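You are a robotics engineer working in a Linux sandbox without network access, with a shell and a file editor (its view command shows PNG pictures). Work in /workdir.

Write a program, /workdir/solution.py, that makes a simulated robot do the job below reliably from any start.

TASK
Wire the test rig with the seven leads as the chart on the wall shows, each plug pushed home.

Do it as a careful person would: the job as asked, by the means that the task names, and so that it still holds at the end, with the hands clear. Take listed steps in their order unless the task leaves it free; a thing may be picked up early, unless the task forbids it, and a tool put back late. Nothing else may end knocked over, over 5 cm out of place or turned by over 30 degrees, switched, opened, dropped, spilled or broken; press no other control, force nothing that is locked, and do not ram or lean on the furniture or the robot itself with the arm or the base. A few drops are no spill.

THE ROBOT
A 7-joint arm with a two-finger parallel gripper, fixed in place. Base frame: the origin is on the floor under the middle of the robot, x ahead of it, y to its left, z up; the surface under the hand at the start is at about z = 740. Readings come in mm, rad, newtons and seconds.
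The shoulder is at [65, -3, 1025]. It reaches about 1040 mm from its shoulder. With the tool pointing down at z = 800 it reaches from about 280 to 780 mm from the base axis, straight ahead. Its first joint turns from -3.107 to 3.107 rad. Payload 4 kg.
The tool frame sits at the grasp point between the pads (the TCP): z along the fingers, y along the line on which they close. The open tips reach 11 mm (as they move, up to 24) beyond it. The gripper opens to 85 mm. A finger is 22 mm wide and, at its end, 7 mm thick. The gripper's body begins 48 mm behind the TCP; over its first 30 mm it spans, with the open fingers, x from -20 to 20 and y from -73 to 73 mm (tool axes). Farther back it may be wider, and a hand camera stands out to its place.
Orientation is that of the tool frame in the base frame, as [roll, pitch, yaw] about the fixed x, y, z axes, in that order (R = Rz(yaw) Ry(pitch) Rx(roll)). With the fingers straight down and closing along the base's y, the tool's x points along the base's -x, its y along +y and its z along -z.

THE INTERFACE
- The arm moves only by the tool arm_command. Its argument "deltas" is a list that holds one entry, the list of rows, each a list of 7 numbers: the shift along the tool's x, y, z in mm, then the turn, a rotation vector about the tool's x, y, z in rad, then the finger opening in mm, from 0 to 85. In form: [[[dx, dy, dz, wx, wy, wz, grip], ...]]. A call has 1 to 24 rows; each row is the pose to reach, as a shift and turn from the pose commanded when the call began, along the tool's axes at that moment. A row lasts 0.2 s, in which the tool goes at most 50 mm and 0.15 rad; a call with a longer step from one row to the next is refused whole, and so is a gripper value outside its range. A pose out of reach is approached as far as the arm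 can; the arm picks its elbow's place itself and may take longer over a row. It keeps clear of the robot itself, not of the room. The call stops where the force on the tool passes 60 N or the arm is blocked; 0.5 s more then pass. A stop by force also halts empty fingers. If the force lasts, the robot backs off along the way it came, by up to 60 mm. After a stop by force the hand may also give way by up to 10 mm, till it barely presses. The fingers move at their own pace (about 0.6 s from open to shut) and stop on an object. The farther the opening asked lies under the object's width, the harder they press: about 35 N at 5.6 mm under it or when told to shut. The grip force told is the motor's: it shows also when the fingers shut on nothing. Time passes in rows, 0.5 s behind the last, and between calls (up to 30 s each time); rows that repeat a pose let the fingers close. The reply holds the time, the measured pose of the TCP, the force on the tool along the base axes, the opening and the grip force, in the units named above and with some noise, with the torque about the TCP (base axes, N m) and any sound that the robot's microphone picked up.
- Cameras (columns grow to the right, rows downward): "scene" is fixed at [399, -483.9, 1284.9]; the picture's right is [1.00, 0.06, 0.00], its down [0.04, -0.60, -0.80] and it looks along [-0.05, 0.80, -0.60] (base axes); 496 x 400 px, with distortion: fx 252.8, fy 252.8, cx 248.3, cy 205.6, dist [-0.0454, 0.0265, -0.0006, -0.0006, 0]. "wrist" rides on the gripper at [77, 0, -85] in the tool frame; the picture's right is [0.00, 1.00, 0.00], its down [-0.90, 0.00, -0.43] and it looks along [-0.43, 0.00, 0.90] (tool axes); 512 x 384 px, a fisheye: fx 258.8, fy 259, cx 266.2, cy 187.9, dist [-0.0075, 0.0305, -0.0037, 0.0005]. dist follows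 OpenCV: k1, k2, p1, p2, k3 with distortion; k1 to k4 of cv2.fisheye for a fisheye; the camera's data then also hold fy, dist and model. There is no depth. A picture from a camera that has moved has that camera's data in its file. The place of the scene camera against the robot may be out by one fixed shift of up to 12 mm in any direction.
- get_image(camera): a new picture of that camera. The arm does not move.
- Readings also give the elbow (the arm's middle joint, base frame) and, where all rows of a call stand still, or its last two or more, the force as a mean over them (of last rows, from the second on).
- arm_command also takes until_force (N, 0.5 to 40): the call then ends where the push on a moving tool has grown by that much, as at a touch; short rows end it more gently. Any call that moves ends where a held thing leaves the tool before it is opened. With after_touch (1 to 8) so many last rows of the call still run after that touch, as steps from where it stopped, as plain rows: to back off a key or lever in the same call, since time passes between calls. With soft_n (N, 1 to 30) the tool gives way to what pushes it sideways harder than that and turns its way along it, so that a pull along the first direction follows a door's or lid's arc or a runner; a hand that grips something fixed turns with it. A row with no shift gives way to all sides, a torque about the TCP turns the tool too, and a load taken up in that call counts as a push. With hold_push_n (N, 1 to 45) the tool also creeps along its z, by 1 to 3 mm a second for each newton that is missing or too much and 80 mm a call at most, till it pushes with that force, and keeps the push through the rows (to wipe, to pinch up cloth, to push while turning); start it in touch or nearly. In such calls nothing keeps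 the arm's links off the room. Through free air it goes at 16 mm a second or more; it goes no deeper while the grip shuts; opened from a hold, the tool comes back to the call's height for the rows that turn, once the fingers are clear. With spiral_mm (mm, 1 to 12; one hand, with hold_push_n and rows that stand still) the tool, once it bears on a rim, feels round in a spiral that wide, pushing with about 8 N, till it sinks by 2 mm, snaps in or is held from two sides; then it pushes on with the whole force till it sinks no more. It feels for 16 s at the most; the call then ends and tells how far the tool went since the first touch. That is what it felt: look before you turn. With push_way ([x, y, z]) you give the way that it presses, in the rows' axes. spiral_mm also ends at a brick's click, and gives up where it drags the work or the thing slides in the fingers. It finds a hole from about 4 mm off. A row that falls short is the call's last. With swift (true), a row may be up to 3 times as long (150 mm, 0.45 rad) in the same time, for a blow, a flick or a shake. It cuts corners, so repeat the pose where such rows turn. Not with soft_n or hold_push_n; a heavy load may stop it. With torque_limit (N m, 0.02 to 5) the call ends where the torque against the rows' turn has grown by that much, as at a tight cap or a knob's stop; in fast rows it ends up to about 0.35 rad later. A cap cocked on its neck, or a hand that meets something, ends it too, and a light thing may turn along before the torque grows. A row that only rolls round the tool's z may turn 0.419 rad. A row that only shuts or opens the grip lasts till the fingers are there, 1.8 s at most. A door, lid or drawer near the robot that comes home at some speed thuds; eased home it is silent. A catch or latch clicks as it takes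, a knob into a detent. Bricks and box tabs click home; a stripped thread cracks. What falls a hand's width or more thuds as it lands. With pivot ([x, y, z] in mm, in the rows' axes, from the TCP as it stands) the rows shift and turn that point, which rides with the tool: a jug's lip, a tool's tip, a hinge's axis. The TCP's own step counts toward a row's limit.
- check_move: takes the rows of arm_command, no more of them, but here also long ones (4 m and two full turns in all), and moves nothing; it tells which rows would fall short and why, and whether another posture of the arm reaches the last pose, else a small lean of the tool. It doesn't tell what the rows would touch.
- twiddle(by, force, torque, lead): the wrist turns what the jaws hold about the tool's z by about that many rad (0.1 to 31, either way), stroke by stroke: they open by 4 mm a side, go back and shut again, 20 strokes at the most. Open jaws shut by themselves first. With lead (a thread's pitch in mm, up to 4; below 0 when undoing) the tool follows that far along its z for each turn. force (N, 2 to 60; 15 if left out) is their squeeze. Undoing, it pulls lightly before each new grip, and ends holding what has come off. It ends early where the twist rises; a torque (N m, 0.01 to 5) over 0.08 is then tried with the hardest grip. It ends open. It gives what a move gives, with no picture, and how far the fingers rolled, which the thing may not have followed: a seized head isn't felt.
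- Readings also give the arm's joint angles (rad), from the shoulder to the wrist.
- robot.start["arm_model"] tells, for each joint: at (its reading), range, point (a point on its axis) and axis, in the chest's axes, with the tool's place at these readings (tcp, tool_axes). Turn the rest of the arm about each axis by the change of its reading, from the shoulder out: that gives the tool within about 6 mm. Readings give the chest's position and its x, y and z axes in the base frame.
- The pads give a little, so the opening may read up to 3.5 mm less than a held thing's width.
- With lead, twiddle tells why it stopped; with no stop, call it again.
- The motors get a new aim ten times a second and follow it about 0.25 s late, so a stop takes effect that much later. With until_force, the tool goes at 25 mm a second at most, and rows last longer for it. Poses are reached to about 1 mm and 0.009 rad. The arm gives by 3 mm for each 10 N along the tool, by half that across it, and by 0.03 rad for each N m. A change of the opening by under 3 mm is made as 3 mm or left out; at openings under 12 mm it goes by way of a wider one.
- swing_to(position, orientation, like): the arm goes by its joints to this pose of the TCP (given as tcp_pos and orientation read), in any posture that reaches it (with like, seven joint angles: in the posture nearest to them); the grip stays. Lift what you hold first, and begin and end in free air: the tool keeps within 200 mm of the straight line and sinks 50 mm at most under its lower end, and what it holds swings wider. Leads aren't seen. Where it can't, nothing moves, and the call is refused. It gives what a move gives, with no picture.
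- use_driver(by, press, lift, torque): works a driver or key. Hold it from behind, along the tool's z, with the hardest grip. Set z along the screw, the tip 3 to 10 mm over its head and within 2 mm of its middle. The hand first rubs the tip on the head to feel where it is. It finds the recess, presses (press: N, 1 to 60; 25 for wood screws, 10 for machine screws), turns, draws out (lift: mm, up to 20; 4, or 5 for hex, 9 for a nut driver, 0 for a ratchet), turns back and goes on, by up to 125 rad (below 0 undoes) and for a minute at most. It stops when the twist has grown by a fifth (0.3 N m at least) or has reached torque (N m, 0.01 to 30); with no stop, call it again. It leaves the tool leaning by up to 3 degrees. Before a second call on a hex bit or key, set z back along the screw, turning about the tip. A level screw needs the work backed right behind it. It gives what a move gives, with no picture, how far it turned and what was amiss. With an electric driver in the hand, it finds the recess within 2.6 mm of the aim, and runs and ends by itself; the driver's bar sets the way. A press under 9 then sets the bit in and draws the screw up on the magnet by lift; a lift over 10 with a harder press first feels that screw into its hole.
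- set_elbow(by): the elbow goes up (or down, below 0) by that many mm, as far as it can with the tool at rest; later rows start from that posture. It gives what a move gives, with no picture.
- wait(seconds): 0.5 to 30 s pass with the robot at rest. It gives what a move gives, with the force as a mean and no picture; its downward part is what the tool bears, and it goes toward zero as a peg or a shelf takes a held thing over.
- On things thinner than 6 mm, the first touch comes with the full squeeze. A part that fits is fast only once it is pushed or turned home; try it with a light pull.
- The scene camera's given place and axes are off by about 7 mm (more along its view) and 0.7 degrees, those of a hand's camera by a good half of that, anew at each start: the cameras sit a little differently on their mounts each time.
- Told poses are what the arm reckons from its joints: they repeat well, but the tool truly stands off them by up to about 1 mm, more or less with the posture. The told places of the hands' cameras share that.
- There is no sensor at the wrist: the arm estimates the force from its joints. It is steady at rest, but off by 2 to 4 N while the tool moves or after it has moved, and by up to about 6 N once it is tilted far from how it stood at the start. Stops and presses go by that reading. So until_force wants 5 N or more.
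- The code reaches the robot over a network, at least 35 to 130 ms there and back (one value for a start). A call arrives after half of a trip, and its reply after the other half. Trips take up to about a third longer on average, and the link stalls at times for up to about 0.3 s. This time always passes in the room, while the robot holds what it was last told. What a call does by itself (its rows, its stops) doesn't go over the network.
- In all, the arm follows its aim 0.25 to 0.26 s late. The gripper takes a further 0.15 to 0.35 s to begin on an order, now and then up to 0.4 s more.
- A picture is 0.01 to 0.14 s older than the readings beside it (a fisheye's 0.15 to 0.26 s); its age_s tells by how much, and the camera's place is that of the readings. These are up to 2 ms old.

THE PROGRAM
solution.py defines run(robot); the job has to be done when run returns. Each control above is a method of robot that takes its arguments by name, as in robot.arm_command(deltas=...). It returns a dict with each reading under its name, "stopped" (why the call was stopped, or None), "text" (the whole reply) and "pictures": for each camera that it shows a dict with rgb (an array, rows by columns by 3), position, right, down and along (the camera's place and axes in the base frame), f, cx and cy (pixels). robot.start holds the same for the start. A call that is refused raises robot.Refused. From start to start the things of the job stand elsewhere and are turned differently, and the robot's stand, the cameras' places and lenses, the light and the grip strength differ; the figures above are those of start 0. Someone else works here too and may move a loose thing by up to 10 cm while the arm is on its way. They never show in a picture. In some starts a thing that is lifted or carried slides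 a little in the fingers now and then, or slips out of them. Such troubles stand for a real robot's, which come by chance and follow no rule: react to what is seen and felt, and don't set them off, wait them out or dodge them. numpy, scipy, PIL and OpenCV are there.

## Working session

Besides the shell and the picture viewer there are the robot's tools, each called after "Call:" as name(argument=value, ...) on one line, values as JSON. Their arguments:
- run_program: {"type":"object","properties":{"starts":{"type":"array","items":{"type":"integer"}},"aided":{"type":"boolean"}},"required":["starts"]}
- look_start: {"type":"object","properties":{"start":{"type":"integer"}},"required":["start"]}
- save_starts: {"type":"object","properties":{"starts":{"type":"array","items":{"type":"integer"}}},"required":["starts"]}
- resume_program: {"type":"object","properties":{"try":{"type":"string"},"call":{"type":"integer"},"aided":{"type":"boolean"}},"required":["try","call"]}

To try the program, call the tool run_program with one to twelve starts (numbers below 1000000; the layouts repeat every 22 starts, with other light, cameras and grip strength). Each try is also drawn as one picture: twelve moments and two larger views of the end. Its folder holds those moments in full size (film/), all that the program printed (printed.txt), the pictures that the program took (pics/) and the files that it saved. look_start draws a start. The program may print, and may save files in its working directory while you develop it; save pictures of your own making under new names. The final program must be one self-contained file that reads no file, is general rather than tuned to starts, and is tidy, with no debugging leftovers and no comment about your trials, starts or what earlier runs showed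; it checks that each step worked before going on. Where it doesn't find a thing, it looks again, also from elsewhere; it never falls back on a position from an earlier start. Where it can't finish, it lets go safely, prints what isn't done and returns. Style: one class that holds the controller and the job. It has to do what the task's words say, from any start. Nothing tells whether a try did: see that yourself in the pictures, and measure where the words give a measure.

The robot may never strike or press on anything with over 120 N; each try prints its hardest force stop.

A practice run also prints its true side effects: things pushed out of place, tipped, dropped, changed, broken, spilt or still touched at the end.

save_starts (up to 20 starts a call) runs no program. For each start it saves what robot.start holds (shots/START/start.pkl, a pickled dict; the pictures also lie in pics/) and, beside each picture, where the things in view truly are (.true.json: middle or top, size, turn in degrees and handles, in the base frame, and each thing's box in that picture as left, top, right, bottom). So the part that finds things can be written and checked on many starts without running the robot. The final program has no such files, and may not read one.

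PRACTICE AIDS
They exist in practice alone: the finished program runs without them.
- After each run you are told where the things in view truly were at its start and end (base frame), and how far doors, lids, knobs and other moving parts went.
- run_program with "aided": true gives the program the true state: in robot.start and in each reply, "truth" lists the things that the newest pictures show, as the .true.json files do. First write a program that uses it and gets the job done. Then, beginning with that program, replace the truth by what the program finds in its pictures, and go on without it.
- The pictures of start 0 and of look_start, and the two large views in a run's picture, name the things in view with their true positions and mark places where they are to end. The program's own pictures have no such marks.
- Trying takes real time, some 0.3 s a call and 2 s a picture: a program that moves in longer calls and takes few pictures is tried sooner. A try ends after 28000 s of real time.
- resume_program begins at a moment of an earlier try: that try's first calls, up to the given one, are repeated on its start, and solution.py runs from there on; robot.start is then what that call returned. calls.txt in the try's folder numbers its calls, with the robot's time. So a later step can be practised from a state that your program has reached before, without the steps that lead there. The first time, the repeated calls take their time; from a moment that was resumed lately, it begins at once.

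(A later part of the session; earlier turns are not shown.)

```bash
cd /workdir && sed -n 1,270p src/z_ctrl.py
```

```text
class Wiring:
    """The controller and the job."""

    def __init__(self, robot):
        self.robot = robot
        self.reading = robot.start
        self.origin, self.frame = np.zeros(3), np.eye(3)
        self.mount_error = np.zeros(6)
        self.opening = 85.0
        self.heard = ""
        self.at = None
        self.aim_place, self.aim_axes = self.measured()
        self.sockets, self.links = None, []
        self.seated = set()
        self.loose = []
        self.phantoms = []
        self.expected = {}
        self.held = None
        self.tries = np.zeros(len(SOCKET_Y))
        self.balked = set()

    # ------------------------------------------------------------ moving and looking

    def measured(self):
        """Place and axes of the tool in the working frame."""
        axes = Rotation.from_euler("xyz", self.reading["orientation"]).as_matrix()
        return (np.array(self.reading["tcp_pos"]) - self.origin) @ self.frame, self.frame.T @ axes

    def force(self):
        return np.array(self.reading.get("mean force", self.reading["contact_force"])) @ self.frame

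    def set_frame(self, origin, heading):
        """Moves the working frame to this origin and heading, both given in the present one."""
        axes = turned(heading)
        self.origin, self.frame = self.origin + self.frame @ origin, self.frame @ axes
        self.aim_place, self.aim_axes = (self.aim_place - origin) @ axes, axes.T @ self.aim_axes
        self.at = pose(self.aim_place, wrap(self.at.heading - heading), self.at.tilt)

    def in_base(self, target):
        return self.origin + self.frame @ target.place, self.frame @ hand_axes(target.heading, target.tilt)

    def possible(self, targets, opening):
        """Whether the arm reaches all these poses, with room for the hand."""
        for target in targets:
            place, axes = self.in_base(target)
            reach = np.linalg.norm(place - WRIST_BEHIND * axes[:, 2] - SHOULDER)
            if not 255 < reach < 715 or abs(target.heading) > rad(105) or clearance(target, opening, self.seated) < 2.5:
                return False
        return True

    def swing(self, target):
        """Goes by the joints to a pose in free air, with the elbow up and the wrist untwisted."""
        place, axes = self.in_base(target)
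        self.reading = self.robot.swing_to(position=place.tolist(), like=posture(place, axes).tolist(),
                                           orientation=Rotation.from_matrix(axes).as_euler("xyz").tolist())
        self.at, self.aim_place, self.aim_axes = target, target.place, hand_axes(target.heading, target.tilt)

    def move(self, *targets, opening=None, step=48.0, rest=0, **options):
        """Goes through the poses in straight lines. Returns False if it was stopped or fell short.

        If there are rows of rest at the end, the fingers move only then.
        """
        path = [point for start, end in zip((self.at, *targets), targets) for point in between(start, end, step)]
        openings = [self.opening if opening is None or rest else opening] * len(path)
        self.opening = self.opening if opening is None else opening
        path = list(zip(path, openings)) + [(path[-1], self.opening)] * rest
        for first in range(0, len(path), 24):
            part = path[first:first + 24]
            rows = [[*(point.place - self.aim_place) @ self.aim_axes,
                     *Rotation.from_matrix(self.aim_axes.T @ hand_axes(point.heading, point.tilt)).as_rotvec(),
                     width] for point, width in part]
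            self.reading = self.robot.arm_command(deltas=[np.array(rows).tolist()], **options)
            self.heard += "".join(line for line in self.reading["text"].split("\n") if line.startswith("heard"))
            if self.reading["stopped"] or "out of reach" in self.reading["text"]:
                self.resync()
                self.say("halted", self.at.place.round(), self.reading["stopped"], [l for l in self.reading["text"].split("\n") if "reach" in l])
                return False
            self.at = part[-1][0]
            self.aim_place, self.aim_axes = self.at.place, hand_axes(self.at.heading, self.at.tilt)
        return True

    def resync(self):
        """Takes the measured pose for the commanded one, as the robot does after a stop."""
        self.aim_place, self.aim_axes = self.measured()
        self.at = pose(self.aim_place, np.arctan2(self.aim_axes[0, 1], -self.aim_axes[1, 1]),
                       np.arctan2(self.aim_axes[2, 0], -self.aim_axes[2, 2]))

    def route(self, target, opening=0):
        """Poses that lead to a pose through free air, by a way that keeps the hand off the devices."""
        back = [[shifted(end, [min(0, x - end.place[0]), 0, 0]) for end in (self.at, target)] for x in (-110, -170)]
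        over = [shifted(end, max(0, 960 - end.place[2]) * UP) for end in (self.at, target)]
        for stops in ([], *back, over):
            points = [point for start, end in zip((self.at, *stops), (*stops, target)) for point in between(start, end, 20)]
            gaps = [clearance(point, max(self.opening, opening)) for point in (self.at, *points)]
            if min(gaps) >= min(12, gaps[0] - 0.5, gaps[-1] - 0.5):
                break
        return [*stops, target]

    def travel(self, target, opening=None, **options):
        if not self.move(*self.route(target, opening or 0), opening=opening, **options):
            raise RuntimeError(self.reading["stopped"] or "a pose was out of reach")

    def view_of(self, picture):
        left, _, right = np.linalg.svd(np.column_stack([picture["right"], picture["down"], picture["along"]]))
        tcp, tool = self.measured()
        view = SimpleNamespace(
            rgb=picture["rgb"], focal=np.array([picture["f"], picture["fy"]]), dist=list(picture["dist"]),
            centre=np.array([picture["cx"], picture["cy"]]), tcp=tcp, tool=tool, opening=self.reading["width"],
            told_place=(np.array(picture["position"]) - self.origin) @ self.frame, told_axes=self.frame.T @ left @ right)
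        mount(view, self.mount_error)
        view.clear = unhidden(view, self.seated)
        return view

    def look(self, target=None, opening=None):
        """Goes to the pose, if any, comes to rest and takes a picture with the hand's camera."""
        if target:
            self.travel(target, opening, rest=2)
        return self.view_of(self.robot.get_image(camera="wrist")["pictures"]["wrist"])

    def overlook(self, y, x=-160.0):
        """Takes a picture from high above the table, and there brings a twisted arm back into its usual posture."""
        target = camera_pose([x, y, 1085], 0, rad(20))
        self.travel(target, 0, rest=2)
        twist = self.reading["joint angles"] - posture(*self.in_base(target))
        if max(abs(twist[[0, 2]]).max() / 2, abs(twist[4:]).max()) > 0.6:
            self.swing(target)
        return self.look()

    def say(self, *words):
        print(f"{self.reading['time']:.0f}", *words)

    # ------------------------------------------------------------ getting to know the rig

    def find_rig(self):
        """Finds the rig, measures its sockets and calibrates the hand's camera on them."""
        middle = search_rig(self.view_of(self.reading["pictures"]["wrist"]))[1]
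        towards = np.arctan2(middle[1], middle[0])
        for azimuth in (towards, towards + 0.4, towards - 0.4, 0.0, 0.8, -0.8, 1.6, -1.6):
            self.origin, self.frame = np.zeros(3), np.eye(3)
            self.swing(camera_pose(430 * ahead(azimuth) + 1110 * UP, azimuth, rad(25)))
            heading, middle, score = search_rig(self.look())
            if score < 3:
                continue
            self.set_frame(middle - SOCKET_Z * UP, heading)
            views = []
            for y in (290, 100, -100, -290):
                views.append(self.overlook(y))
                views += [self.look(camera_pose([0, y, 965] - 125 * ahead(yaw), yaw, rad(30))) for yaw in rad([28, -28])]
            rig = fit_rig(views)
            self.say("rig", rig.mount_error[:3].round(1), rig.seen, round(rig.misfit, 2))
            if (rig.seen > 1).sum() >= 11 and rig.misfit < 0.5:
                self.set_frame(rig.origin, rig.heading)
                self.mount_error, self.sockets = rig.mount_error, rig.sockets
                return
            self.overlook(0)
        raise RuntimeError("the rig was not found")

    def find_links(self):
        """Reads from the chart which sockets belong together."""
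        self.overlook(0)
        for x, y, z in ((-30, 0, 1150), (-10, 60, 1180), (-10, -60, 1180), (10, 0, 1150)):
            self.links = read_chart(self.look(camera_pose([x, y, z], 0, rad(68))))
            if self.links:
                return
        raise RuntimeError("the chart could not be read")

    # ------------------------------------------------------------ choosing what to do next

    def partner(self, socket):
        return next(sum(link) - socket for link in self.links if socket in link)

    def open_sockets(self, colour):
        return [k for k, own in enumerate(SOCKET_COLOURS) if own == colour and k not in self.seated]

    def survey(self, colours):
        """Finds the loose plugs of these colours: where they were last seen, else from more places.

        Returns the views, and whether they show more loose plugs than there should be.
        """
        stations = [(y, -160) for y in np.copysign(1, self.at.place[1]) * np.array([270, 0, -270])]
        known = [plug.spot[1] for plug in self.loose if plug.colour in colours]
        first = [(y, x) for y, x in stations if not known or min(abs(y - np.array(known))) <= 140]
        others = [station for station in stations if station not in first] + [(-370, -120), (-135, -220), (135, -220), (370, -120)]
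        wanted = {colour: len(self.open_sockets(colour)) for colour in colours}
        views, found = [], []
        for y, x in first + others:
            views.append(self.overlook(y, x))
            found = distinct(found + [plug for plug in find_plugs(views[-1], colours)
                                      if not any(same_plug(plug, phantom) for phantom in self.phantoms)])
            plugs = [plug for colour in colours for plug in [p for p in found if p.colour == colour][:wanted[colour]]]
            if len(views) >= len(first) and sum(plug.score > 1.05 for plug in plugs) == sum(wanted.values()):
                break
        self.loose = plugs + [plug for plug in self.loose if plug.colour not in colours]
        self.say("survey", len(views), " ".join("%s(%d,%d,%d,%.1f)" % (p.colour[:3], *p.spot, np.degrees(p.heading), p.score) for p in plugs))
        return views, sum(plug.score > 1.15 for plug in found) > sum(plug.score > 1.15 for plug in plugs)

    def ends(self, colour):
        """The loose plugs of a colour, the sockets that wait for a begun lead, and where all those leads' ends are."""
        plugs = [plug for plug in self.loose if plug.colour == colour]
        begun = [k for k in self.open_sockets(colour) if self.partner(k) in self.seated]
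        return plugs, begun, [where(plug) for plug in plugs] + [np.array([-BODY / 2, SOCKET_Y[self.partner(k)], 0]) for k in begun]

    def leads(self, views, colour):
        """The unfinished leads of a colour, each as a list of its loose ends: a plug and the socket for it.

        Which ends belong together is told by their cables, and by where the plugs lay before.
        """
        plugs, begun, ends = self.ends(colour)
        free = self.open_sockets(colour)
        if len(plugs) < len(free):
            return []
        costs = join_costs(cable_evidence(views, colour, bool(begun)), ends) if len(ends) > 2 else np.zeros((2, 2))
        options = []
        for joined in pairings(list(range(len(ends)))):
            if any(i >= len(plugs) for i, _ in joined):
                continue
            leads = [[(plugs[i], begun[j - len(plugs)])] for i, j in joined if j >= len(plugs)]
            whole = sorted(([plugs[i], plugs[j]] for i, j in joined if j < len(plugs)), key=lambda lead: -lead[0].spot[1] - lead[1].spot[1])
            for (first, second), link in zip(whole, [link for link in self.links if set(link) <= set(free)]):
                left = ahead(first.heading + np.pi / 2) + ahead(second.heading + np.pi / 2)
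                leads.append(list(zip((first, second) if (first.spot - second.spot) @ left[:2] > 0 else (second, first), link)))
            strayed = sum(min(np.linalg.norm(plug.spot - self.expected.get(socket, plug.spot)), 100) for lead in leads for plug, socket in lead)
            options.append((sum(costs[pair] for pair in joined) + 0.15 * strayed, leads))
        self.say("pairs", colour, sorted(round(min(999, cost)) for cost, _ in options))
        leads = min(options, key=lambda option: option[0])[1]
        self.expected.update((socket, plug.spot) for lead in leads for plug, socket in lead)
        return leads

    def hidden_plug(self, views, colour):
        """Where a plug that no view shows should be, going by the cable that leads to no other end; or None."""
        ends = self.ends(colour)[2]
        if not ends:
            return None
        plan = cable_evidence(views, colour, True)
        route = trace(plan, ends[join_costs(plan, ends).min(1).argmax()], [], 0.8 * CABLE)[-1][1]
        heading = np.arctan2(*(route[-1] - route[-3])[::-1])
        return SimpleNamespace(colour=colour, spot=route[-1] + 24 * ahead(heading)[:2], heading=heading, score=0.0)

    def next_end(self):
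        """The plug and socket to do next. A begun lead is finished first, unless it keeps giving trouble."""
        free = [k for k in range(len(SOCKET_Y)) if k not in self.seated]
        begun = [k for k in free if self.partner(k) in self.seated and self.tries[k] < 6]
        colours = [colour for colour in COLOURS if any(SOCKET_COLOURS[k] == colour for k in begun or free)]
        views, surplus = self.survey(colours)
        if surplus and not self.inspect():
            return self.next_end()
        leads = [lead for colour in colours for lead in self.leads(views, colour)]
        if not leads:
            self.tries[begun] += 2
            self.phantoms = []
            guess = self.hidden_plug(views, colours[0])
            if guess:
                self.tug(guess)
            raise RuntimeError(f"a {colours[0]} plug was not found")
        rank = [(max(self.tries[socket] // 6 for _, socket in lead), len(lead)) for lead in leads]
        leads = [lead for lead, own in zip(leads, rank) if own == min(rank)]
        lead = leads[lead_order(leads, [hanging_route(lead[0][1], self.partner(lead[0][1])) for lead in leads])[0]]
        finished = [hanging_route(*link) for link in self.links if set(link) <= self.seated]
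        if len(lead) == 2 and trouble(*lead[::-1], finished) + self.tries[lead[1][1]] / 4 < trouble(*lead, finished) + self.tries[lead[0][1]] / 4:
            return lead[1]
        return lead[0]

    # ------------------------------------------------------------ handling a plug

    def holding(self, front, heading):
        """The hand's pose that brings the middle of the held plug's front to this place."""
        return pose(front - hand_axes(heading, self.held.tilt) @ self.held.front, heading, self.held.tilt)

    def held_front(self):
        place, axes = self.measured()
```

```bash
cd /workdir && sed -n 270,520p src/z_ctrl.py
```

```text
        place, axes = self.measured()
        return place + axes @ self.held.front

    def find_again(self, plug, view):
        """The plug as this view shows it, or None."""
        near = [other for other in find_plugs(view, [plug.colour], plug.spot - 25, plug.spot + 25) if same_plug(plug, other)]
        return refine(near[0]) if near else None

    def reach_down(self, target, opening):
        """Comes in along the fingers, by feel. Returns whether the hand got there."""
        self.move(drawn_back(target, 55), opening=opening, step=20)
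        self.move(target, until_force=8)
        return self.measured()[0][2] < target.place[2] + 2.5

    def pinch(self):
        """Shuts the fingers and returns the width of what they hold."""
        self.move(self.at, opening=0, rest=3)
        return self.reading["width"]

    def let_go(self, opening):
        self.move(self.at, opening=opening, rest=3)
        self.held = None
        self.move(drawn_back(self.at, 75), step=30)

    def pick(self, plug, tilt, grip):
        """Grips the plug and lifts it. Returns False, with the hand empty and clear, if that fails."""
        width, height, _ = PLUGS[plug.colour]
        if self.reach_down(grip_pose(plug, tilt, grip.back, grip.aside), grip.opening) and abs(self.pinch() - width) < 1.5:
            place, axes = self.measured()
            front = np.append(around(where(plug), [(BODY / 2, 0)])[0], TABLE_Z + height / 2)
            self.held = SimpleNamespace(plug=plug, tilt=tilt, front=(front - place) @ axes * [1, 0, 1])
            self.say("gripped", self.reading["width"], self.reading["finger_force"], self.held.front.round(1))
            back = -18 * ahead(plug.heading)
            self.move(shifted(self.at, back + 8 * UP), shifted(self.at, back + 60 * UP), step=20)
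            return True
        self.say("missed", self.reading["width"])
        self.look()  # DEV
        self.let_go(grip.opening)
        return False

    def put_back(self):
        """Lays the held plug down where it came from."""
        plug = self.held.plug
        width, height, _ = PLUGS[plug.colour]
        front = np.append(around(where(plug), [(BODY / 2 - 18, 0)])[0], TABLE_Z + height / 2 + 0.5)
        target = self.holding(front, plug.heading)
        self.move(shifted(self.at, [-25, 0, 20]), step=20)
        self.move(*self.route(shifted(target, 60 * UP)), step=25)
        self.move(target, until_force=6)
        self.let_go(width + 10)

    def tug(self, plug):
        """Pinches the plug's cable and draws the plug out to a free place."""
        self.phantoms = []
        behind = plug.spot - 60 * ahead(plug.heading)[:2]
        plug.view = self.overlook(np.clip(behind[1], -370, 370), np.clip(behind[0], -220, -90))
        if plug.score:
            plug = self.find_again(plug, plug.view)
        if not plug:
            return
        plan = surroundings(plug, self.seated)
        for (*spot, along), tilt in pairs(pinches(plan), rad([5, 20, 35])):
            heading = along if abs(along) < rad(100) else wrap(along + np.pi)
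            target = fingertip_pose(spot + FINGER_HALF * ahead(heading)[:2], heading, tilt, 1.3)
            back = -35 * ahead(along)
            goal = free_place(plug, plan, np.array(spot), back[:2])
            turn = np.clip(np.clip(plug.heading, -0.8, 0.8) - plug.heading, -rad(90) - heading, rad(90) - heading)
            lever = np.append(plug.spot, 0) - target.place * [1, 1, 0]
            final = pose(np.append(goal, target.place[2] + 3) - turned(turn) @ lever, heading + turn, tilt)
            if self.possible([drawn_back(end, distance) for end in (target, final) for distance in (0, 25, 75)], 18):
                break
        else:
            raise RuntimeError(f"there is no way to get at a {plug.colour} plug")
        self.say("tug", plug.spot.round(), "pinch", np.round([*spot, np.degrees(along), np.degrees(tilt)]), "goal", goal.round())
        self.travel(drawn_back(target, 75), 18, rest=1)
        self.look()  # DEV
        if self.reach_down(target, 18) and 1 < self.pinch() < 9:
            self.say("pinched", self.reading["width"])
            self.move(shifted(self.at, back + 4 * UP), shifted(self.at, back + 20 * UP), shifted(final, 17 * UP), until_force=10)
            self.move(shifted(self.at, (final.place[2] - self.at.place[2]) * UP), until_force=8)
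        self.let_go(18)

    def push(self, socket, offset):
        """Pushes the held plug at the socket, harder step by step. Returns whether it snapped home.

        The wrist sags under the load, so the aim rises with it and gives way to what is felt from the side.
        """
        tip = PLUGS[self.held.plug.colour][2]
        mouth = self.sockets[socket] + [-tip, *offset]
        self.move(self.holding(mouth - [6, 0, 0], 0), step=10, rest=2)
        mouth = mouth + np.clip(mouth - self.held_front(), -1.5, 1.5) * [0, 1, 1]
        idle, self.heard = self.force(), ""
        depth, give = 0.0, np.zeros(3)
        for travel in np.arange(tip - 2, tip + 30, 4):
            snapped = "snap" in self.heard
            rise = SAG * max(0, travel - max(depth, tip - 4.5))
            going = self.move(self.holding(mouth + give + [travel, 0, rise], 0), step=4, rest=2)
            depth, load = self.held_front()[0] - mouth[0], idle - self.force()
            give -= load * [0, 0.2, 0.15]
            self.say("  push", offset, travel, round(depth, 1), load.round(), self.reading["width"], self.heard)
            if snapped or not going or load[0] > 45 or depth > tip + 6 or (load[0] > 21 and (depth < tip - 6.5 or "snap" in self.heard)):
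                break
        if "snap" in self.heard:
            self.move(self.holding(mouth + [min(depth, tip), 0, 0], 0), step=8)
            return True
        self.move(self.holding(mouth - [6, 0, 0], 0), step=10)
        return False

    def plug_in(self, socket):
        """Carries the held plug to its socket and pushes it home; lays it back if it won't go in."""
        width, _, tip = PLUGS[self.held.plug.colour]
        self.travel(self.holding(self.sockets[socket] + [-tip - 25, 0, 20], 0), step=25, rest=2)
        self.look()  # DEV
        for offset in ((0, 0), (0, -3), (0, 3), (3, 0), (-3, 0), (0, -6), (0, 6)):
            if self.reading["width"] < width - 2:
                raise RuntimeError("a plug slipped out of the fingers")
            if self.push(socket, offset):
                self.seated.add(socket)
                self.loose = [other for other in self.loose if not same_plug(other, self.held.plug)]
                self.phantoms = []
                self.let_go(width + 10)
                self.check(self.look(), [socket])
                return
        self.balked ^= {socket}
        self.put_back()

    def homes(self, socket):
        """The poses, from upright to flat, in which the hand has room to hold a plug that is home in this socket."""
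        plug = SimpleNamespace(spot=self.sockets[socket, :2] - [BODY / 2, 0], heading=0.0)
        homes = [shifted(grip_pose(plug, tilt), (SOCKET_Z - TABLE_Z - 6) * UP) for tilt in rad([15, 25, 35, 45])]
        opening = PLUGS[SOCKET_COLOURS[socket]][0] + 10
        return [home for home in homes if self.possible([shifted(home, [2, 0, 0]), drawn_back(home, 75)], opening)]

    def grip_for(self, plug, tilt):
        """The best grip at this tilt for which the hand has room, or None."""
        for grip in grips(plug, tilt, surroundings(plug, self.seated)):
            target = grip_pose(plug, tilt, grip.back, grip.aside)
            lifted = shifted(target, 30 * UP - 18 * ahead(plug.heading))
            if self.possible([target, drawn_back(target, 15), drawn_back(target, 30), drawn_back(target, 70), lifted], grip.opening):
                return grip
        return None

    def serve(self, plug, socket):
        """Brings a plug to its socket, or else draws it to where it is easier to take."""
        opening = PLUGS[plug.colour][0] + 14
        tilts = sorted((home.tilt for home in self.homes(socket)), key=lambda tilt: abs(tilt - rad(34) * (socket in self.balked)))
        tilt = next((tilt for tilt in tilts
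                     if self.possible([drawn_back(grip_pose(plug, tilt), 70)], opening) and self.grip_for(plug, tilt)), None)
        self.say("== socket", socket, plug.colour, "tilt", tilt and round(np.degrees(tilt)))
        if tilt:
            seen = self.find_again(plug, self.look(drawn_back(grip_pose(plug, tilt), 70), opening))
            if not seen:
                self.say("not there")
                self.phantoms.append(plug)
                return
            plug, grip = seen, self.grip_for(seen, tilt)
            self.say("plug", plug.spot.round(1), round(np.degrees(plug.heading)), grip and [round(float(v), 2) for v in vars(grip).values()])
            if grip and grip.blocked < 1.2 + self.tries[socket] and self.pick(plug, tilt, grip):
                self.plug_in(socket)
                return
        self.tug(plug)

    # ------------------------------------------------------------ checking the work

    def press(self, socket, out):
        """Feels for a plug that stands `out` from its socket and presses it home. Returns whether it was there."""
        width, _, tip = PLUGS[SOCKET_COLOURS[socket]]
        target = shifted(self.homes(socket)[0], [-np.clip(out, 0, tip) if np.isfinite(out) else 0, 0, 0])
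        self.travel(drawn_back(target, 75), width + 14, rest=1)
        there = self.reach_down(target, width + 14) and abs(self.pinch() - width) < 1.5
        if there:
            self.move(shifted(self.at, (tip + 25) * np.array([1, 0, SAG])), until_force=22)
        self.let_go(width + 10)
        return there

    def check(self, view, sockets):
        """Sees from above that these plugs are home. Presses those that stand out and strikes off those that are gone."""
        for socket in sockets:
            out = standoff(view, self.sockets[socket], SOCKET_COLOURS[socket])
            self.say("out", socket, round(out, 1))
            for _ in range(2):
                if abs(out) < 2:
                    break
                if not self.press(socket, out):
                    self.seated.discard(socket)
                    break
                out = standoff(self.look(), self.sockets[socket], SOCKET_COLOURS[socket])
                self.say("pressed", socket, round(out, 1))

    def inspect(self):
        """Checks all plugs that were seated. Returns whether they still are."""
        before = sorted(self.seated)
        stations = np.copysign(1, self.at.place[1]) * steps(320, -320, -128) - 15
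        for y in stations:
            sockets = [socket for socket in before if stations[abs(stations - SOCKET_Y[socket]).argmin()] == y]
            if sockets:
                self.check(self.look(camera_pose([-35, y, 990], 0, rad(20))), sockets)
        return len(self.seated) == len(before)

    # ------------------------------------------------------------ the job

    def recover(self):
        """Lays down what the hand holds, if anything, and draws it up and away."""
        if self.held and self.reading["width"] > 8:
            self.put_back()
        elif self.at.place[2] < 930:
            self.let_go(np.clip(self.reading["width"] + 10, 20, 85))
        self.held = None
        self.move(shifted(self.at, [min(0, -150 - self.at.place[0]), 0, max(0, 980 - self.at.place[2])]), step=30)

    def wire(self):
        """Seats plug after plug, until all are found home or the patience is used up."""
        for _ in range(60):
            try:
                if len(self.seated) < len(SOCKET_Y):
                    plug, socket = self.next_end()
                    try:
                        self.serve(plug, socket)
                    finally:
                        self.tries[socket] += 1
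                elif self.inspect():
                    break
            except (RuntimeError, self.robot.Refused) as error:
                print(f"Setback: {error}")
                self.recover()
        self.recover()

    def work(self):
        try:
            self.find_rig()
            self.find_links()
            self.wire()
            for y in np.copysign(1, self.at.place[1]) * np.array([270, 0, -270]):  # DEV
                self.overlook(y)  # DEV
        except (RuntimeError, self.robot.Refused) as error:
            print(f"Stopped: {error}")
        undone = [name for socket, name in enumerate(SOCKET_NAMES) if socket not in self.seated]
        print(f"Not plugged in: {', '.join(undone)}" if undone else "All seven leads are plugged in.")


def run(robot):
    Wiring(robot).work()
```

```bash
cd /workdir && cat src/b_rig.py src/c_chart.py; cat build.py ed.py brief.py pics.py t23.py; ls runs
```

```text
# ---------------------------------------------------------------- finding the rig

def search_rig(view):
    """Looks for the row of coloured plates. Returns its heading, its middle and how well it fits."""
    a, b, _ = np.moveaxis(chroma(view.rgb), -1, 0)
    layers = {"red": ramp(a, 0.32, 0.52), "yellow": ramp(b, 0.45, 0.65) * ramp(a, -0.15, 0.05),
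              "blue": ramp(b, -0.08, -0.28) * ramp(a, 0.05, -0.15), "green": ramp(a, -0.08, -0.28) * ramp(b, 0.1, 0.3)}
    cell = 5.0
    span = steps(-1000, 1000, cell)
    points = grid(SOCKET_Z * UP, ahead(0), ahead(np.pi / 2), span, span)
    plan = sample(view, np.stack(list(layers.values()), -1), points)
    plan = cv2.GaussianBlur(plan, (0, 0), 1.2)
    best = (0.0, np.zeros(3), 0.0)
    for heading in rad(np.arange(-180, 180, 1.0)):
        places = grid(SOCKET_Z * UP, ahead(heading), ahead(heading + np.pi / 2), steps(400, 850, cell), steps(-850, 850, cell))
        cells = ((places - span[0]) / cell).astype(np.float32)
        row = cv2.remap(plan, cells[..., 1], cells[..., 0], cv2.INTER_LINEAR)
        spots = np.sqrt(np.maximum(row - np.maximum(np.roll(row, 5, 1), np.roll(row, -5, 1)), 0) + 0.02) - np.sqrt(0.02)
        score = sum(np.roll(spots[..., list(layers).index(colour)], -round(y / cell), 1)
                    for colour, y in zip(SOCKET_COLOURS, SOCKET_Y) if colour in layers)
        if score.max() > best[2]:
            best = (heading, places.reshape(-1, 3)[score.argmax()], score.max())
    return best


def find_plate(view, centre, colour, reach):
    """Pixels of the four corners of the plate that is within `reach` of `centre`, or None."""
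    sight = centre - view.place
    if sight[0] < 0.4 * np.linalg.norm(sight) or np.linalg.norm(sight) > 400:
        return None
    if not in_sight(view, centre + PLATE_CORNERS[None] * [0, *PLATE + 2 * reach]).all():
        return None
    cell = 0.5
    across, up = (steps(-half - reach - 6, half + reach + 6, cell) for half in PLATE / 2)
    rgb = sample(view, view.rgb.astype(np.float32), grid(centre, ahead(np.pi / 2), UP, across, up))
    strength = tint(rgb, colour)
    size = np.round(PLATE / cell).astype(int)
    contrast = ndimage.uniform_filter(strength, size) - ndimage.uniform_filter(strength, size + 8)
    contrast[(abs(across) > reach)[:, None] | (abs(up) > reach)] = -1
    middle = np.unravel_index(contrast.argmax(), contrast.shape)
    if contrast.max() < 0.03:
        return None
    smooth = cv2.GaussianBlur(rgb, (0, 0), 1.0)
    edges = []
    for axis, places in enumerate((across, up)):
        band = np.arange(-size[1 - axis] // 2 + 6, size[1 - axis] // 2 - 5) + middle[1 - axis]
        slope = np.linalg.norm(np.gradient(smooth.take(band, 1 - axis).mean(1 - axis), axis=0), axis=1)
        for side in (-1, 1):
            first = middle[axis] + side * size[axis] // 2 - 5
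            peak = first + slope[first:first + 11].argmax()
            before, at, after = slope[peak - 1:peak + 2]
            edges.append(places[peak] + cell * np.clip((after - before) / (4 * at - 2 * before - 2 * after + 1e-9), -1, 1))
    if abs(np.diff(edges)[::2] - PLATE).max() > 3:
        return None
    return project(view, centre + np.array([[0, y, z] for y in edges[:2] for z in edges[2:]]))


def fit_rig(views):
    """Fits the sockets and the camera's mounting error to the plates in the views.

    Returns the mounting error, the rig's origin and heading, the sockets in that frame,
    how often each was seen and the typical misfit in pixels.
    """
    count = len(SOCKET_Y)
    spread = np.r_[[5.0] * 3, [0.01] * 3, 50, 50, 0.1, 0.3, 1, 1, [0.5] * count, [1.0] * count]

    def sockets_of(x):
        return np.column_stack([x[12:12 + count], SOCKET_Y + x[12 + count:], np.full(count, SOCKET_Z + x[9])])

    def placed(x, points):
        return points @ turned(x[8]).T + [x[6], x[7], 0]

    def misfits(x):
        outlines = placed(x, sockets_of(x)[:, None] + PLATE_CORNERS * [0, *PLATE + x[10:12]])
        errors = []
        for view, found in zip(views, plates):
            mount(view, x[:6])
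            errors += [(project(view, outlines[list(found)]) - list(found.values())).ravel()] if found else []
        return np.concatenate([*errors, 0.5 * x / spread])

    x = np.zeros(len(spread))
    for reach in (14, 6, 3):
        plates = []
        for view in views:
            mount(view, x[:6])
            found = {k: find_plate(view, centre, SOCKET_COLOURS[k], reach) for k, centre in enumerate(placed(x, sockets_of(x)))}
            plates.append({k: pixels for k, pixels in found.items() if pixels is not None})
        fit = least_squares(misfits, x, x_scale=spread, loss="soft_l1", f_scale=0.4, max_nfev=20)
        x = fit.x
    return SimpleNamespace(mount_error=x[:6], origin=np.array([x[6], x[7], 0]), heading=x[8], sockets=sockets_of(x),
                           seen=np.array([sum(k in found for found in plates) for k in range(count)]),
                           misfit=np.median(abs(fit.fun)))


# ---------------------------------------------------------------- reading the chart

def pairings(items):
    """Every way to split the items into pairs."""
    if not items:
        return [[]]
    return [[(items[0], other), *rest] for other in items[1:]
            for rest in pairings([item for item in items[1:] if item is not other])]


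def read_chart(view):
    """The pairs of sockets that the chart joins, or None if this view doesn't tell.

    The chart has a row of squares, one for each socket, and joins two of them by a U-shaped line below.
    """
    cell = 1.5
    points = grid(WALL_X * ahead(0), UP, ahead(np.pi / 2), steps(1250, 900, -cell), steps(400, -400, -cell))
    a, b, light = np.moveaxis(sample(view, chroma(view.rgb, 0.5), points), -1, 0)
    seen = in_sight(view, points)
    a, b = a - np.median(a[seen]), b - np.median(b[seen])
    dark = cv2.morphologyEx(light, cv2.MORPH_BLACKHAT, np.ones((27, 27), np.uint8)) * seen
    inks = {"red": ramp(a, 0.1, 0.35) * ramp(a - b, 0, 0.2), "yellow": ramp(b, 0.12, 0.4) * ramp(a, -0.1, 0) * ramp(b - a, 0, 0.2),
            "blue": ramp(-a - b, 0.15, 0.5) * ramp(-b, 0, 0.1), "green": ramp(-a, 0.1, 0.3) * ramp(b, -0.05, 0.03)}
    inks["black"] = ramp(dark, 0.2, 0.5) * (1 - np.max(list(inks.values()), axis=0))
    solid = cv2.morphologyEx((ramp(dark, 0.3, 0.7) + inks["yellow"] > 0.6).astype(np.uint8), cv2.MORPH_OPEN, np.ones((7, 7), np.uint8))
    blobs = np.round(cv2.connectedComponentsWithStats(solid * seen)[3][1:, ::-1]).astype(int)
    for level in blobs[:, 0]:
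        squares = sorted(map(tuple, blobs[abs(blobs[:, 0] - level) < 8]), key=lambda square: square[1])
        if tuple(max(inks, key=lambda colour: inks[colour][square]) for square in squares) == SOCKET_COLOURS:
            break
    else:
        return None

    def gap(first, second, colour):
        """The length of line that is missing from the best U between two squares."""
        missing = cell * (1 - cv2.dilate(np.maximum(inks[colour], 0.5 * ramp(dark, 0.15, 0.4)), np.ones((5, 5), np.uint8)))
        left, right = squares[first][1], squares[second][1]
        below = missing[level + 12:]
        return np.min(np.cumsum(below[:, left] + below[:, right]) + below[:, left:right].sum(1))

    links = []
    for colour in inks:
        sockets = [k for k, own in enumerate(SOCKET_COLOURS) if own == colour]
        ranked = sorted((sum(gap(*link, colour) for link in option), option) for option in pairings(sockets))
        if len(ranked) > 1 and ranked[1][0] - ranked[0][0] < 10:
            return None
        links += ranked[0][1]
    return sorted(links)


import glob,sys,re,pickle
code=''.join(open(f).read() for f in sorted(glob.glob('/workdir/src/[a-z]_*.py')))
open('/workdir/main.py','w').write(code)
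REC='''

class _Rec:
    def __init__(s, r):
        s.r = r; s.start = r.start; s.Refused = r.Refused; s.log = [('start', {}, s.lean(r.start))]; s.w = None
    def lean(s, rep):
        rep = dict(rep)
        if rep.get('pictures'):
            rep['pictures'] = {c: {k: v for k, v in p.items() if k != 'rgb'} for c, p in rep['pictures'].items()}
        w = getattr(s, '__dict__').get('w')
        if w is not None:
            rep['state'] = dict(origin=w.origin.tolist(), frame=w.frame.tolist(), mount_error=w.mount_error.tolist(),
                                sockets=None if w.sockets is None else w.sockets.tolist(), links=w.links, seated=sorted(w.seated), opening=float(w.opening))
        return rep
    def __getattr__(s, name):
        def call(**kw):
            try:
                rep = getattr(s.r, name)(**kw)
            except s.Refused as e:
                s.log.append((name, kw, str(e))); raise
            s.log.append((name, kw, s.lean(rep)))
            return rep
        return call


_STATE = %s
def run(robot):
    import pickle
    rec = _Rec(robot)
    try:
        w = rec.w = Wiring(rec)
        if _STATE:
            for k, v in _STATE.items():
                setattr(w, k, set(v) if k == 'seated' else v if k in ('links', 'opening') else np.array(v))
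            w.resync()
            w.find_rig = w.find_links = lambda: None
        %s
    finally:
        pickle.dump(rec.log, open('log.pkl', 'wb'))
'''
state=None; act='w.work()'
if 'resume' in sys.argv:
    i=sys.argv.index('resume'); log=pickle.load(open(sys.argv[i+1]+'/log.pkl','rb')); state=log[int(sys.argv[i+2])][2]['state']
    print(state['seated'])
if 'act' in sys.argv:
    act=open(sys.argv[sys.argv.index('act')+1]).read().replace('\n','\n        ')
if 'final' in sys.argv:
    code=re.sub(r'    def say\(self, \*words\):\n.*\n\n','',code)
    code=re.sub(r'^ *self\.say\(.*\n','',code,flags=re.M)
    code=re.sub(r'^.*# DEV\n','',code,flags=re.M)
    open('/workdir/solution.py','w').write(code)
else:
    open('/workdir/solution.py','w').write(code+REC%(repr(state),act))
def sub(path, old, new):
    s=open(path).read()
    assert s.count(old)==1,(path,old,s.count(old))
    open(path,'w').write(s.replace(old,new))
def span(path, first, last, new):
    s=open(path).read(); i=s.index(first); j=s.index(last,i+1) if last else len(s)
    open(path,'w').write(s[:i]+new+s[j:])
A,B,C,D,E,Z=['/workdir/src/'+n+'.py' for n in ('a_base','b_rig','c_chart','d_plugs','e_plan','z_ctrl')]
import sys,re
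args=sys.argv[1:]; t0,t1=0,1e9
if args[0][0].isdigit(): t0,t1=float(args.pop(0)),float(args.pop(0))
for run in args:
    print('#####',run); line=''; last=None; now=0
    def flush():
        global line,last
        if last: line+=last; last=None
    for l in open(run+'/printed.txt'):
        l=l.rstrip(); t,_,r=l.partition(' '); r=r.strip()
        if t.isdigit(): now=int(t)
        if not t0<=now<=t1: continue
        if r.startswith('push'):
            m=re.search(r'push (\(.*?\)) (\S+) (\S+) \[\s*(\S+)\s+(\S+)\s+(\S+)\]',r)
            o='' if m[1]=='(0, 0)' else m[1].replace(' ','')
            if last and o!=lasto: flush()
            lasto=o; last=' %s%s@%d%s'%(o,m[3],float(m[4]),'!' if 'snap' in r else ''); continue
        flush()
        if r.startswith('survey'):
            print(line); w=r.split(); low=[x for x in w[2:] if float(x[-4:-1])<1.15]; line=t+' sv'+w[1]+(' LOW '+' '.join(low) if low else '')
        elif r.startswith('pairs'):
            if ',' in r: line+=' '+r[6:9]+re.sub(r'.*\[(\d+), (\d+).*',r'[\1/\2]',r)
        elif r.startswith('=='): w=r.split(); line+=' S%s %s t%s'%(w[2],w[3][:3],w[5])
        elif r.startswith('plug '): 
            m=re.match(r'plug \[\s*(\S+)\s+(\S+)\s*\] (\S+) (.*)',r); g=eval(m[4]); line+=' (%d,%d,%s)'%(float(m[1]),float(m[2]),m[3])+(' b%d/%d/%.1f'%(g[0],g[2],g[3]) if g else ' nogrip')
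        elif r.startswith('gripped'): line+=' w'+r.split()[1]
        elif r.startswith('out'):
            if abs(float(r.split()[2]))>1.3: line+=' OUT%s:%s'%tuple(r.split()[1:])
        elif r.startswith('halted'): line+=' halt'+re.sub(r'\s+',',',re.search(r'\[\s*(.*?)\]',r)[1]).replace('.','')+(':touch' if 'as was asked' in r else ':'+r.split(']',1)[1][:70])
        elif r.startswith('tug'): line+=' '+re.sub(r'\s+',' ',r).replace('.','').replace('[ ','[')
        else: line+=' | '+(l if not t.isdigit() else r)[:90]
    flush(); print(line)
# pics.py run t0 t1 [run t0 t1 ...]: montage of wrist pictures between robot times
from off import *
from mont import mont
ims=[]; a=sys.argv[1:]; scale=1.0; cols=4
if a[0][0]=='x': scale=float(a.pop(0)[1:]); cols=int(2000/(512*scale))
for run,t0,t1 in zip(a[::3],a[1::3],a[2::3]):
    t=0
    for i,(n,kw,r) in enumerate(records(glob.glob('runs/'+run)[0])):
        if isinstance(r,dict) and 'time' in r: t=r['time']
        if n=='get_image' and float(t0)<=t<=float(t1):
            im=r['pictures']['wrist']['rgb'][...,::-1].copy(); cv2.putText(im,'%s t%d c%d'%(run[-7:],t,i),(60,375),0,0.5,(0,255,255)); ims.append(im)
mont('v/a.png',cols,scale,ims); print(len(ims))
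# detection statistics against the logged truth
from off import *
import os
from multiprocessing import Pool
np.set_printoptions(linewidth=200,suppress=True,precision=2)
def load(run):
    f='runs/%s/sv.pkl'%run
    log=pickle.load(open('runs/%s/log.pkl'%run,'rb')); V=sviews('runs/'+run); st=[r['state'] for n,kw,r in log if isinstance(r,dict) and 'state' in r][-1]
    o,F=np.array(st['origin']),np.array(st['frame']); h=np.arctan2(F[1,0],F[0,0]); out=[]; last=None
    for v in V[15:]:
        v.truth=[SimpleNamespace(colour=x['name'].split()[0],p=(x['centre']-o)@F,heading=wrap(rad(x['yaw']+90)-h),tilt=x['tilt']) for x in log[v.call][2]['truth'] if 'plug' in x['name']]
        v.run=run
        if v.t<1400: out.append(v)
    return out
def close(v):
    out=[]
    for x in v.truth:
        if x.p[2]<752 and np.linalg.norm((v.tcp+v.tool[:,2]*100-x.p))<16:
            near=sorted(find_plugs(v,[x.colour],x.p[:2]-25,x.p[:2]+25),key=lambda p:np.linalg.norm(p.spot-x.p[:2]))
            if not near: out.append((v.run,v.t,x.colour,0,np.array([99,99,99.]),0,x.tilt)); continue
            p=refine(near[0]); out.append((v.run,v.t,x.colour,round(np.degrees(np.arccos(-v.tool[2,2]))),np.r_[(p.spot-x.p[:2])@turned(x.heading)[:2,:2],np.degrees(wrap(p.heading-x.heading))],p.score,x.tilt))
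    return out
def high(v):
    found=find_plugs(v,COLOURS); out=[]
    T=[x for x in v.truth if x.p[2]<760]
    for x in T:
        if abs(x.p[1]-v.place[1])<150:
            m=[p for p in found if p.colour==x.colour and np.linalg.norm(p.spot-x.p[:2])<8 and abs(wrap(p.heading-x.heading))<0.4]
            out.append(('true',v.run,v.t,x.colour,x.p[:2].round(),m[0].score if m else 0))
    for p in found:
        if p.colour!='green' and not (p.colour=='black' and p.spot[1]<-190) and not any(p.colour==x.colour and np.linalg.norm(p.spot-x.p[:2])<12 and abs(wrap(p.heading-x.heading))<0.5 for x in T):
            out.append(('false',v.run,v.t,p.colour,p.spot.round(),p.score))
    return out
if __name__=='__main__':
    V=[v for run in sys.argv[2:] for v in load(run)]
    with Pool(2) as pool:
        if 'c' in sys.argv[1]:
            R=sum(pool.map(close,[v for v in V if v.place[2]<1000 and v.opening>20]),[])
            for tilt in (15,35):
                e=np.array([r[4] for r in R if abs(r[3]-tilt)<8 and abs(r[4][0])<20]); print(tilt,len(e),'median',np.median(e,0),'sd',e.std(0))
            for r in R:
                if (abs(r[4])>[2,1.8,5]).any(): print(*r)
        if 'h' in sys.argv[1]:
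            H=[v for v in V if v.place[2]>1060]; H=[v for i,v in enumerate(H) if i%2==0 and (v.t<700 or i%6==0)]
            R=sum(pool.map(high,H),[]); t=np.array([r[5] for r in R if r[0]=='true']); f=np.array([r[5] for r in R if r[0]=='false'])
            print(len(H),'views; true',np.histogram(t,[0,.6,.8,.9,1,1.1,1.2,2])[0],'false',np.histogram(f,[0,.6,.8,.9,1,1.1,1.2,2])[0])
            for r in [r for r in R if r[0]=='true' and r[5]<0.9][:12]+sorted([r for r in R if r[0]=='false'],key=lambda r:-r[5])[:10]: print(r[0],r[1][4:],*r[2:5],round(r[5],2))
003_start2
004_start2
005_start2
006_start2
007_start2
008_start0
008_start4
009_start1
009_start11
009_start12
009_start16
009_start17
009_start20
009_start7
009_start8
010_start2
011_start0
011_start12
011_start7
012_start7
013_start7
014_start10
014_start13
014_start3
014_start5
014_start6
014_start9
```

```bash
cd /workdir && python3 brief.py 0 1100 runs/014_start3 | cut -c1-330; python3 brief.py runs/014_start13 | cut -c1-260 | head -50
```

```text
##### runs/014_start3
 | rig [ 2.2  1.7 -3.9] [3 4 5 5 4 5 4 5 4 4 6 5 3 3] 0.19
65 sv3 red[74/213] bla[14/179] S0 red t15 (-81,369,-29) b6/27/0.0 w13.2 8.1@23!
99 sv2 red[31/189] S2 red t15 (-77,292,-34) b6/27/0.0 w12.8 9.0@18!
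131 sv3 bla[15/209] S3 red t15 (-98,112,-32) b6/27/0.0 w12.8 9.1@22!
160 sv1 S5 red t15 (-118,70,-53) b6/27/0.0 w12.8 8.5@18!
192 sv3 bla[14/208] S1 yel t15 (-168,214,-8) b6/30/0.1 w15.9 11.4@18!
221 sv1 S4 yel t15 (-154,160,-71) b6/30/0.0 w15.9 11.5@23!
254 sv2 bla[14/210] S7 bla t15 (-45,-93,-23) b6/35/0.0 w20.8 9.3@26!
288 sv2 bla[17/197] S10 bla t15 (-62,-139,-17) b6/35/0.0 w21.2 8.1@22!
317 sv2 S13 bla t35 (-58,-366,16) b6/35/0.0 w20.8 7.7@23! OUT13:-1.5
345 sv1 S11 bla t35 (-33,-303,11) b10/35/0.0 w21.2 8.1@18!
374 sv2 S8 gre t15 (-159,-107,-5) b14/26/1.9 tug [-161 -106] pinch [-209 -103 -5 5] goal [-116 -126] | pinched 2.8
402 sv2 S8 gre t15 (-116,-125,-6) b6/26/0.0 w12.0 8.8@25 (0,-3)-0.3@21 (0,3)7.0@22 (3,0)0.1@24 (-3,0)0.2@24 (0,-6)0.1@25 (0,6)5.4@24 halt-142,-123,774:touch
477 sv2 S12 gre t35 (-142,-182,-32) b14/26/2.2 tug [-142 -182] pinch [-190 -125 -113 5] goal [-177 -187] | pinched 3.2 halt-199,-117,789:touch halt-175,-157,894: stopped in row 6: the force on the tool passed its limit at 70 N (the | Setback: stopped in row 6: the force on the tool passed its limit at 70 N (the readings ar
513 sv2 S8 gre t35 (-122,-106,-16) b14/26/0.0 w12.0 0.3@26 (0,-3)-0.0@25 (0,3)0.2@27 (3,0)0.0@27 (-3,0)0.2@27 (0,-6)0.1@26 (0,6)0.3@27
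592 sv2 S12 gre t35 (-141,-183,-32) b6/17/1.8 halt-154,-175,773:touch | missed 17.2 tug [-141 -186] pinch [-178 -167 -25 5] goal [-176 -146] | pinched 2.4
626 sv2 S12 gre t35 (-173,-145,-24) b6/26/0.0 w12.0 12.9@19!
655 sv1 S8 gre t15 (-129,-117,59) b6/26/0.0 w12.0 0.7@26 (0,-3)0.9@23 (0,3)4.8@26 (3,0)0.6@25 (-3,0)0.8@26 (0,-6)0.6@25 (0,6)0.6@25
723 sv1 S8 gre t35 (-138,-132,65) b6/21/0.3 w12.0 1.4@21 (0,-3)1.2@21 (0,3)5.3@22 (3,0)2.1@22 (-3,0)2.0@21 (0,-6)2.0@22 (0,6)5.6@23
799 sv2 S8 gre t15 (-147,-149,66) b6/21/1.5 w12.0 0.7@25 (0,-3)0.7@24 (0,3)4.4@21 (3,0)1.0@25 (-3,0)1.1@23 (0,-6)0.9@22 (0,6)4.4@21
869 sv2 S9 blu t15 (-152,-50,-29) b6/32/0.1 w18.0 8.3@24!
897 sv1 S6 blu t15 (-117,-5,50) b6/32/0.0 w18.0 8.1@23!
926 sv1 S8 gre t35 (-153,-165,67) b6/21/1.9 w12.0 1.7@25 (0,-3)1.8@25 (0,3)5.1@26 (3,0)1.7@24 (-3,0)1.9@24 (0,-6)1.5@24 (0,6)5.3@24
996 sv1 S8 gre t15 (-161,-182,67) b14/26/0.0 w12.0 1.3@24 (0,-3)1.3@26 (0,3)4.7@25 (3,0)1.5@25 (-3,0)1.4@24 (0,-6)1.5@25 (0,6)5.0@24
1067 sv1 S8 gre t35 (-172,-196,67) b14/26/0.2 w12.0 1.3@26 (0,-3)1.6@25 (0,3)5.1@25
##### runs/014_start13
 | rig [ 0.3 -1.   5. ] [1 3 5 5 5 5 2 5 3 5 5 5 3 3] 0.11
100 sv3 red[13/140] bla[67/205] S7 bla t15 (-79,-105,-23) b6/35/0.0 w20.7 8.5@17!
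130 sv1 bla[77/276] S10 bla t15 (-93,-150,-41) b6/35/0.0 w21.2 8.6@23!
167 sv3 red[13/171] S6 blu t15 (-121,37,-40) b6/27/0.4 w18.0 4.9@25 (0,-3)-0.6@22 (0,3)4.1@25 (3,0)4.6@39 (-3,0)0.5@23 (0,-6)0.2@22 (0,6)0.3@26
276 sv3 red[34/153] S9 blu t15 (-126,-56,-41) b14/27/1.1 w18.0 8.4@23!
308 sv1 S6 blu t35 (-79,40,35) b6/27/0.3 halt-90,30,770:touch w18.0 5.6@21!
358 sv3 red[38/261] S1 yel t15 (-128,252,6) b6/30/0.0 w16.0 11.9@18!
391 sv1 S4 yel t15 (-93,193,-43) b6/30/0.0 w16.0 7.3@26 (0,-3)-0.8@22 (0,3)-1.8@25 (3,0)-1.6@25 (-3,0)-1.6@23 (0,-6)-1.5@23 (0,6)-1.8@25
469 sv1 S4 yel t35 (-96,194,-47) b6/30/0.0 w16.0 10.4@26!
518 sv7 red[30/315] S0 red t15 | not there
548 sv7 LOW red(-152,359,-14,0.9) red[17/304] S0 red t15 | not there
571 sv7 LOW red(-189,369,167,0.9) S12 gre t35 (-49,-249,24) b6/26/0.0 w12.1 12.8@27!
608 sv1 S8 gre t15 (-69,-205,24) b14/26/1.8 tug [-70 -206] pinch [-102 -221 25 5] goal [-100 -231] | pinched 2.7
632 sv1 S8 gre t15 (-95,-226,32) b6/26/0.0 w12.1 13.1@23!
683 sv7 LOW red(-155,360,-14,0.9) red[16/311] S0 red t15 | not there
710 sv7 LOW red(-185,369,162,0.8) red[40/299] S2 red t15 | not there
742 sv7 LOW red(-192,368,167,0.8) red(-151,358,-11,0.8) red[34/303] S0 red tNone
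763 sv7 red[20/316] S0 red t15 | not there
786 sv7 LOW red(-198,367,15,0.7) red[25/302] S2 red t15 | not there
816 sv7 LOW red(-189,370,167,0.8) S13 bla t35 (-45,-367,30) b6/35/0.0 w20.7 8.4@21!
852 sv2 S11 bla t35 (-32,-308,10) b14/35/9.7 tug [-32 -309] pinch [-103 -320 8 20] goal [-102 -329] | pinched 3.2
879 sv1 S11 bla t15 (-141,-261,65) b14/30/0.2 w20.7 8.4@24!
937 sv7 red[19/317] S0 red t15 | not there
960 sv7 LOW red(-151,359,-14,0.9) red[18/305] S5 red t15 (-97,61,71) b6/27/0.0 w13.3 9.4@28!
1014 sv7 red[23/293] S3 red t15 (-181,82,88) b6/27/0.0 w12.8 9.6@21!
1064 sv7 LOW red(-149,372,0,1.1) S2 red t15 | not there
1090 sv7 LOW red(-188,370,165,0.9) S2 red t15 (-156,385,-3) b14/27/0.5 | missed 27.2
1119 sv7 S0 red t15 | not there
1148 sv7 LOW red(-148,363,0,1.0) tug [-233 394] pinch [-269 394 6 5] goal [-178 324] | pinched 2.4 | Setback: a red plug was not found
1180 sv2 LOW red(-117,354,32,1.1) S0 red t15 (-115,376,26) b6/22/2.1 halt-125,375,779:touch | missed 21.9 tug [-116 376] pinch [-159 356 23 5] goal [-131 311] | pinched 3.2
1232 sv6 S2 red t15 (-117,301,33) b6/18/8.3 tug [-119 302] pinch [-179 262 34 5] goal [-178 266] | pinched 2.4
1259 sv1 S2 red t15 (-176,267,34) b14/27/0.0 w12.8 8.9@26!
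1290 sv1 S0 red t15 (-151,333,66) b6/27/0.0 w12.8 9.4@18! | All seven leads are plugged in.
```

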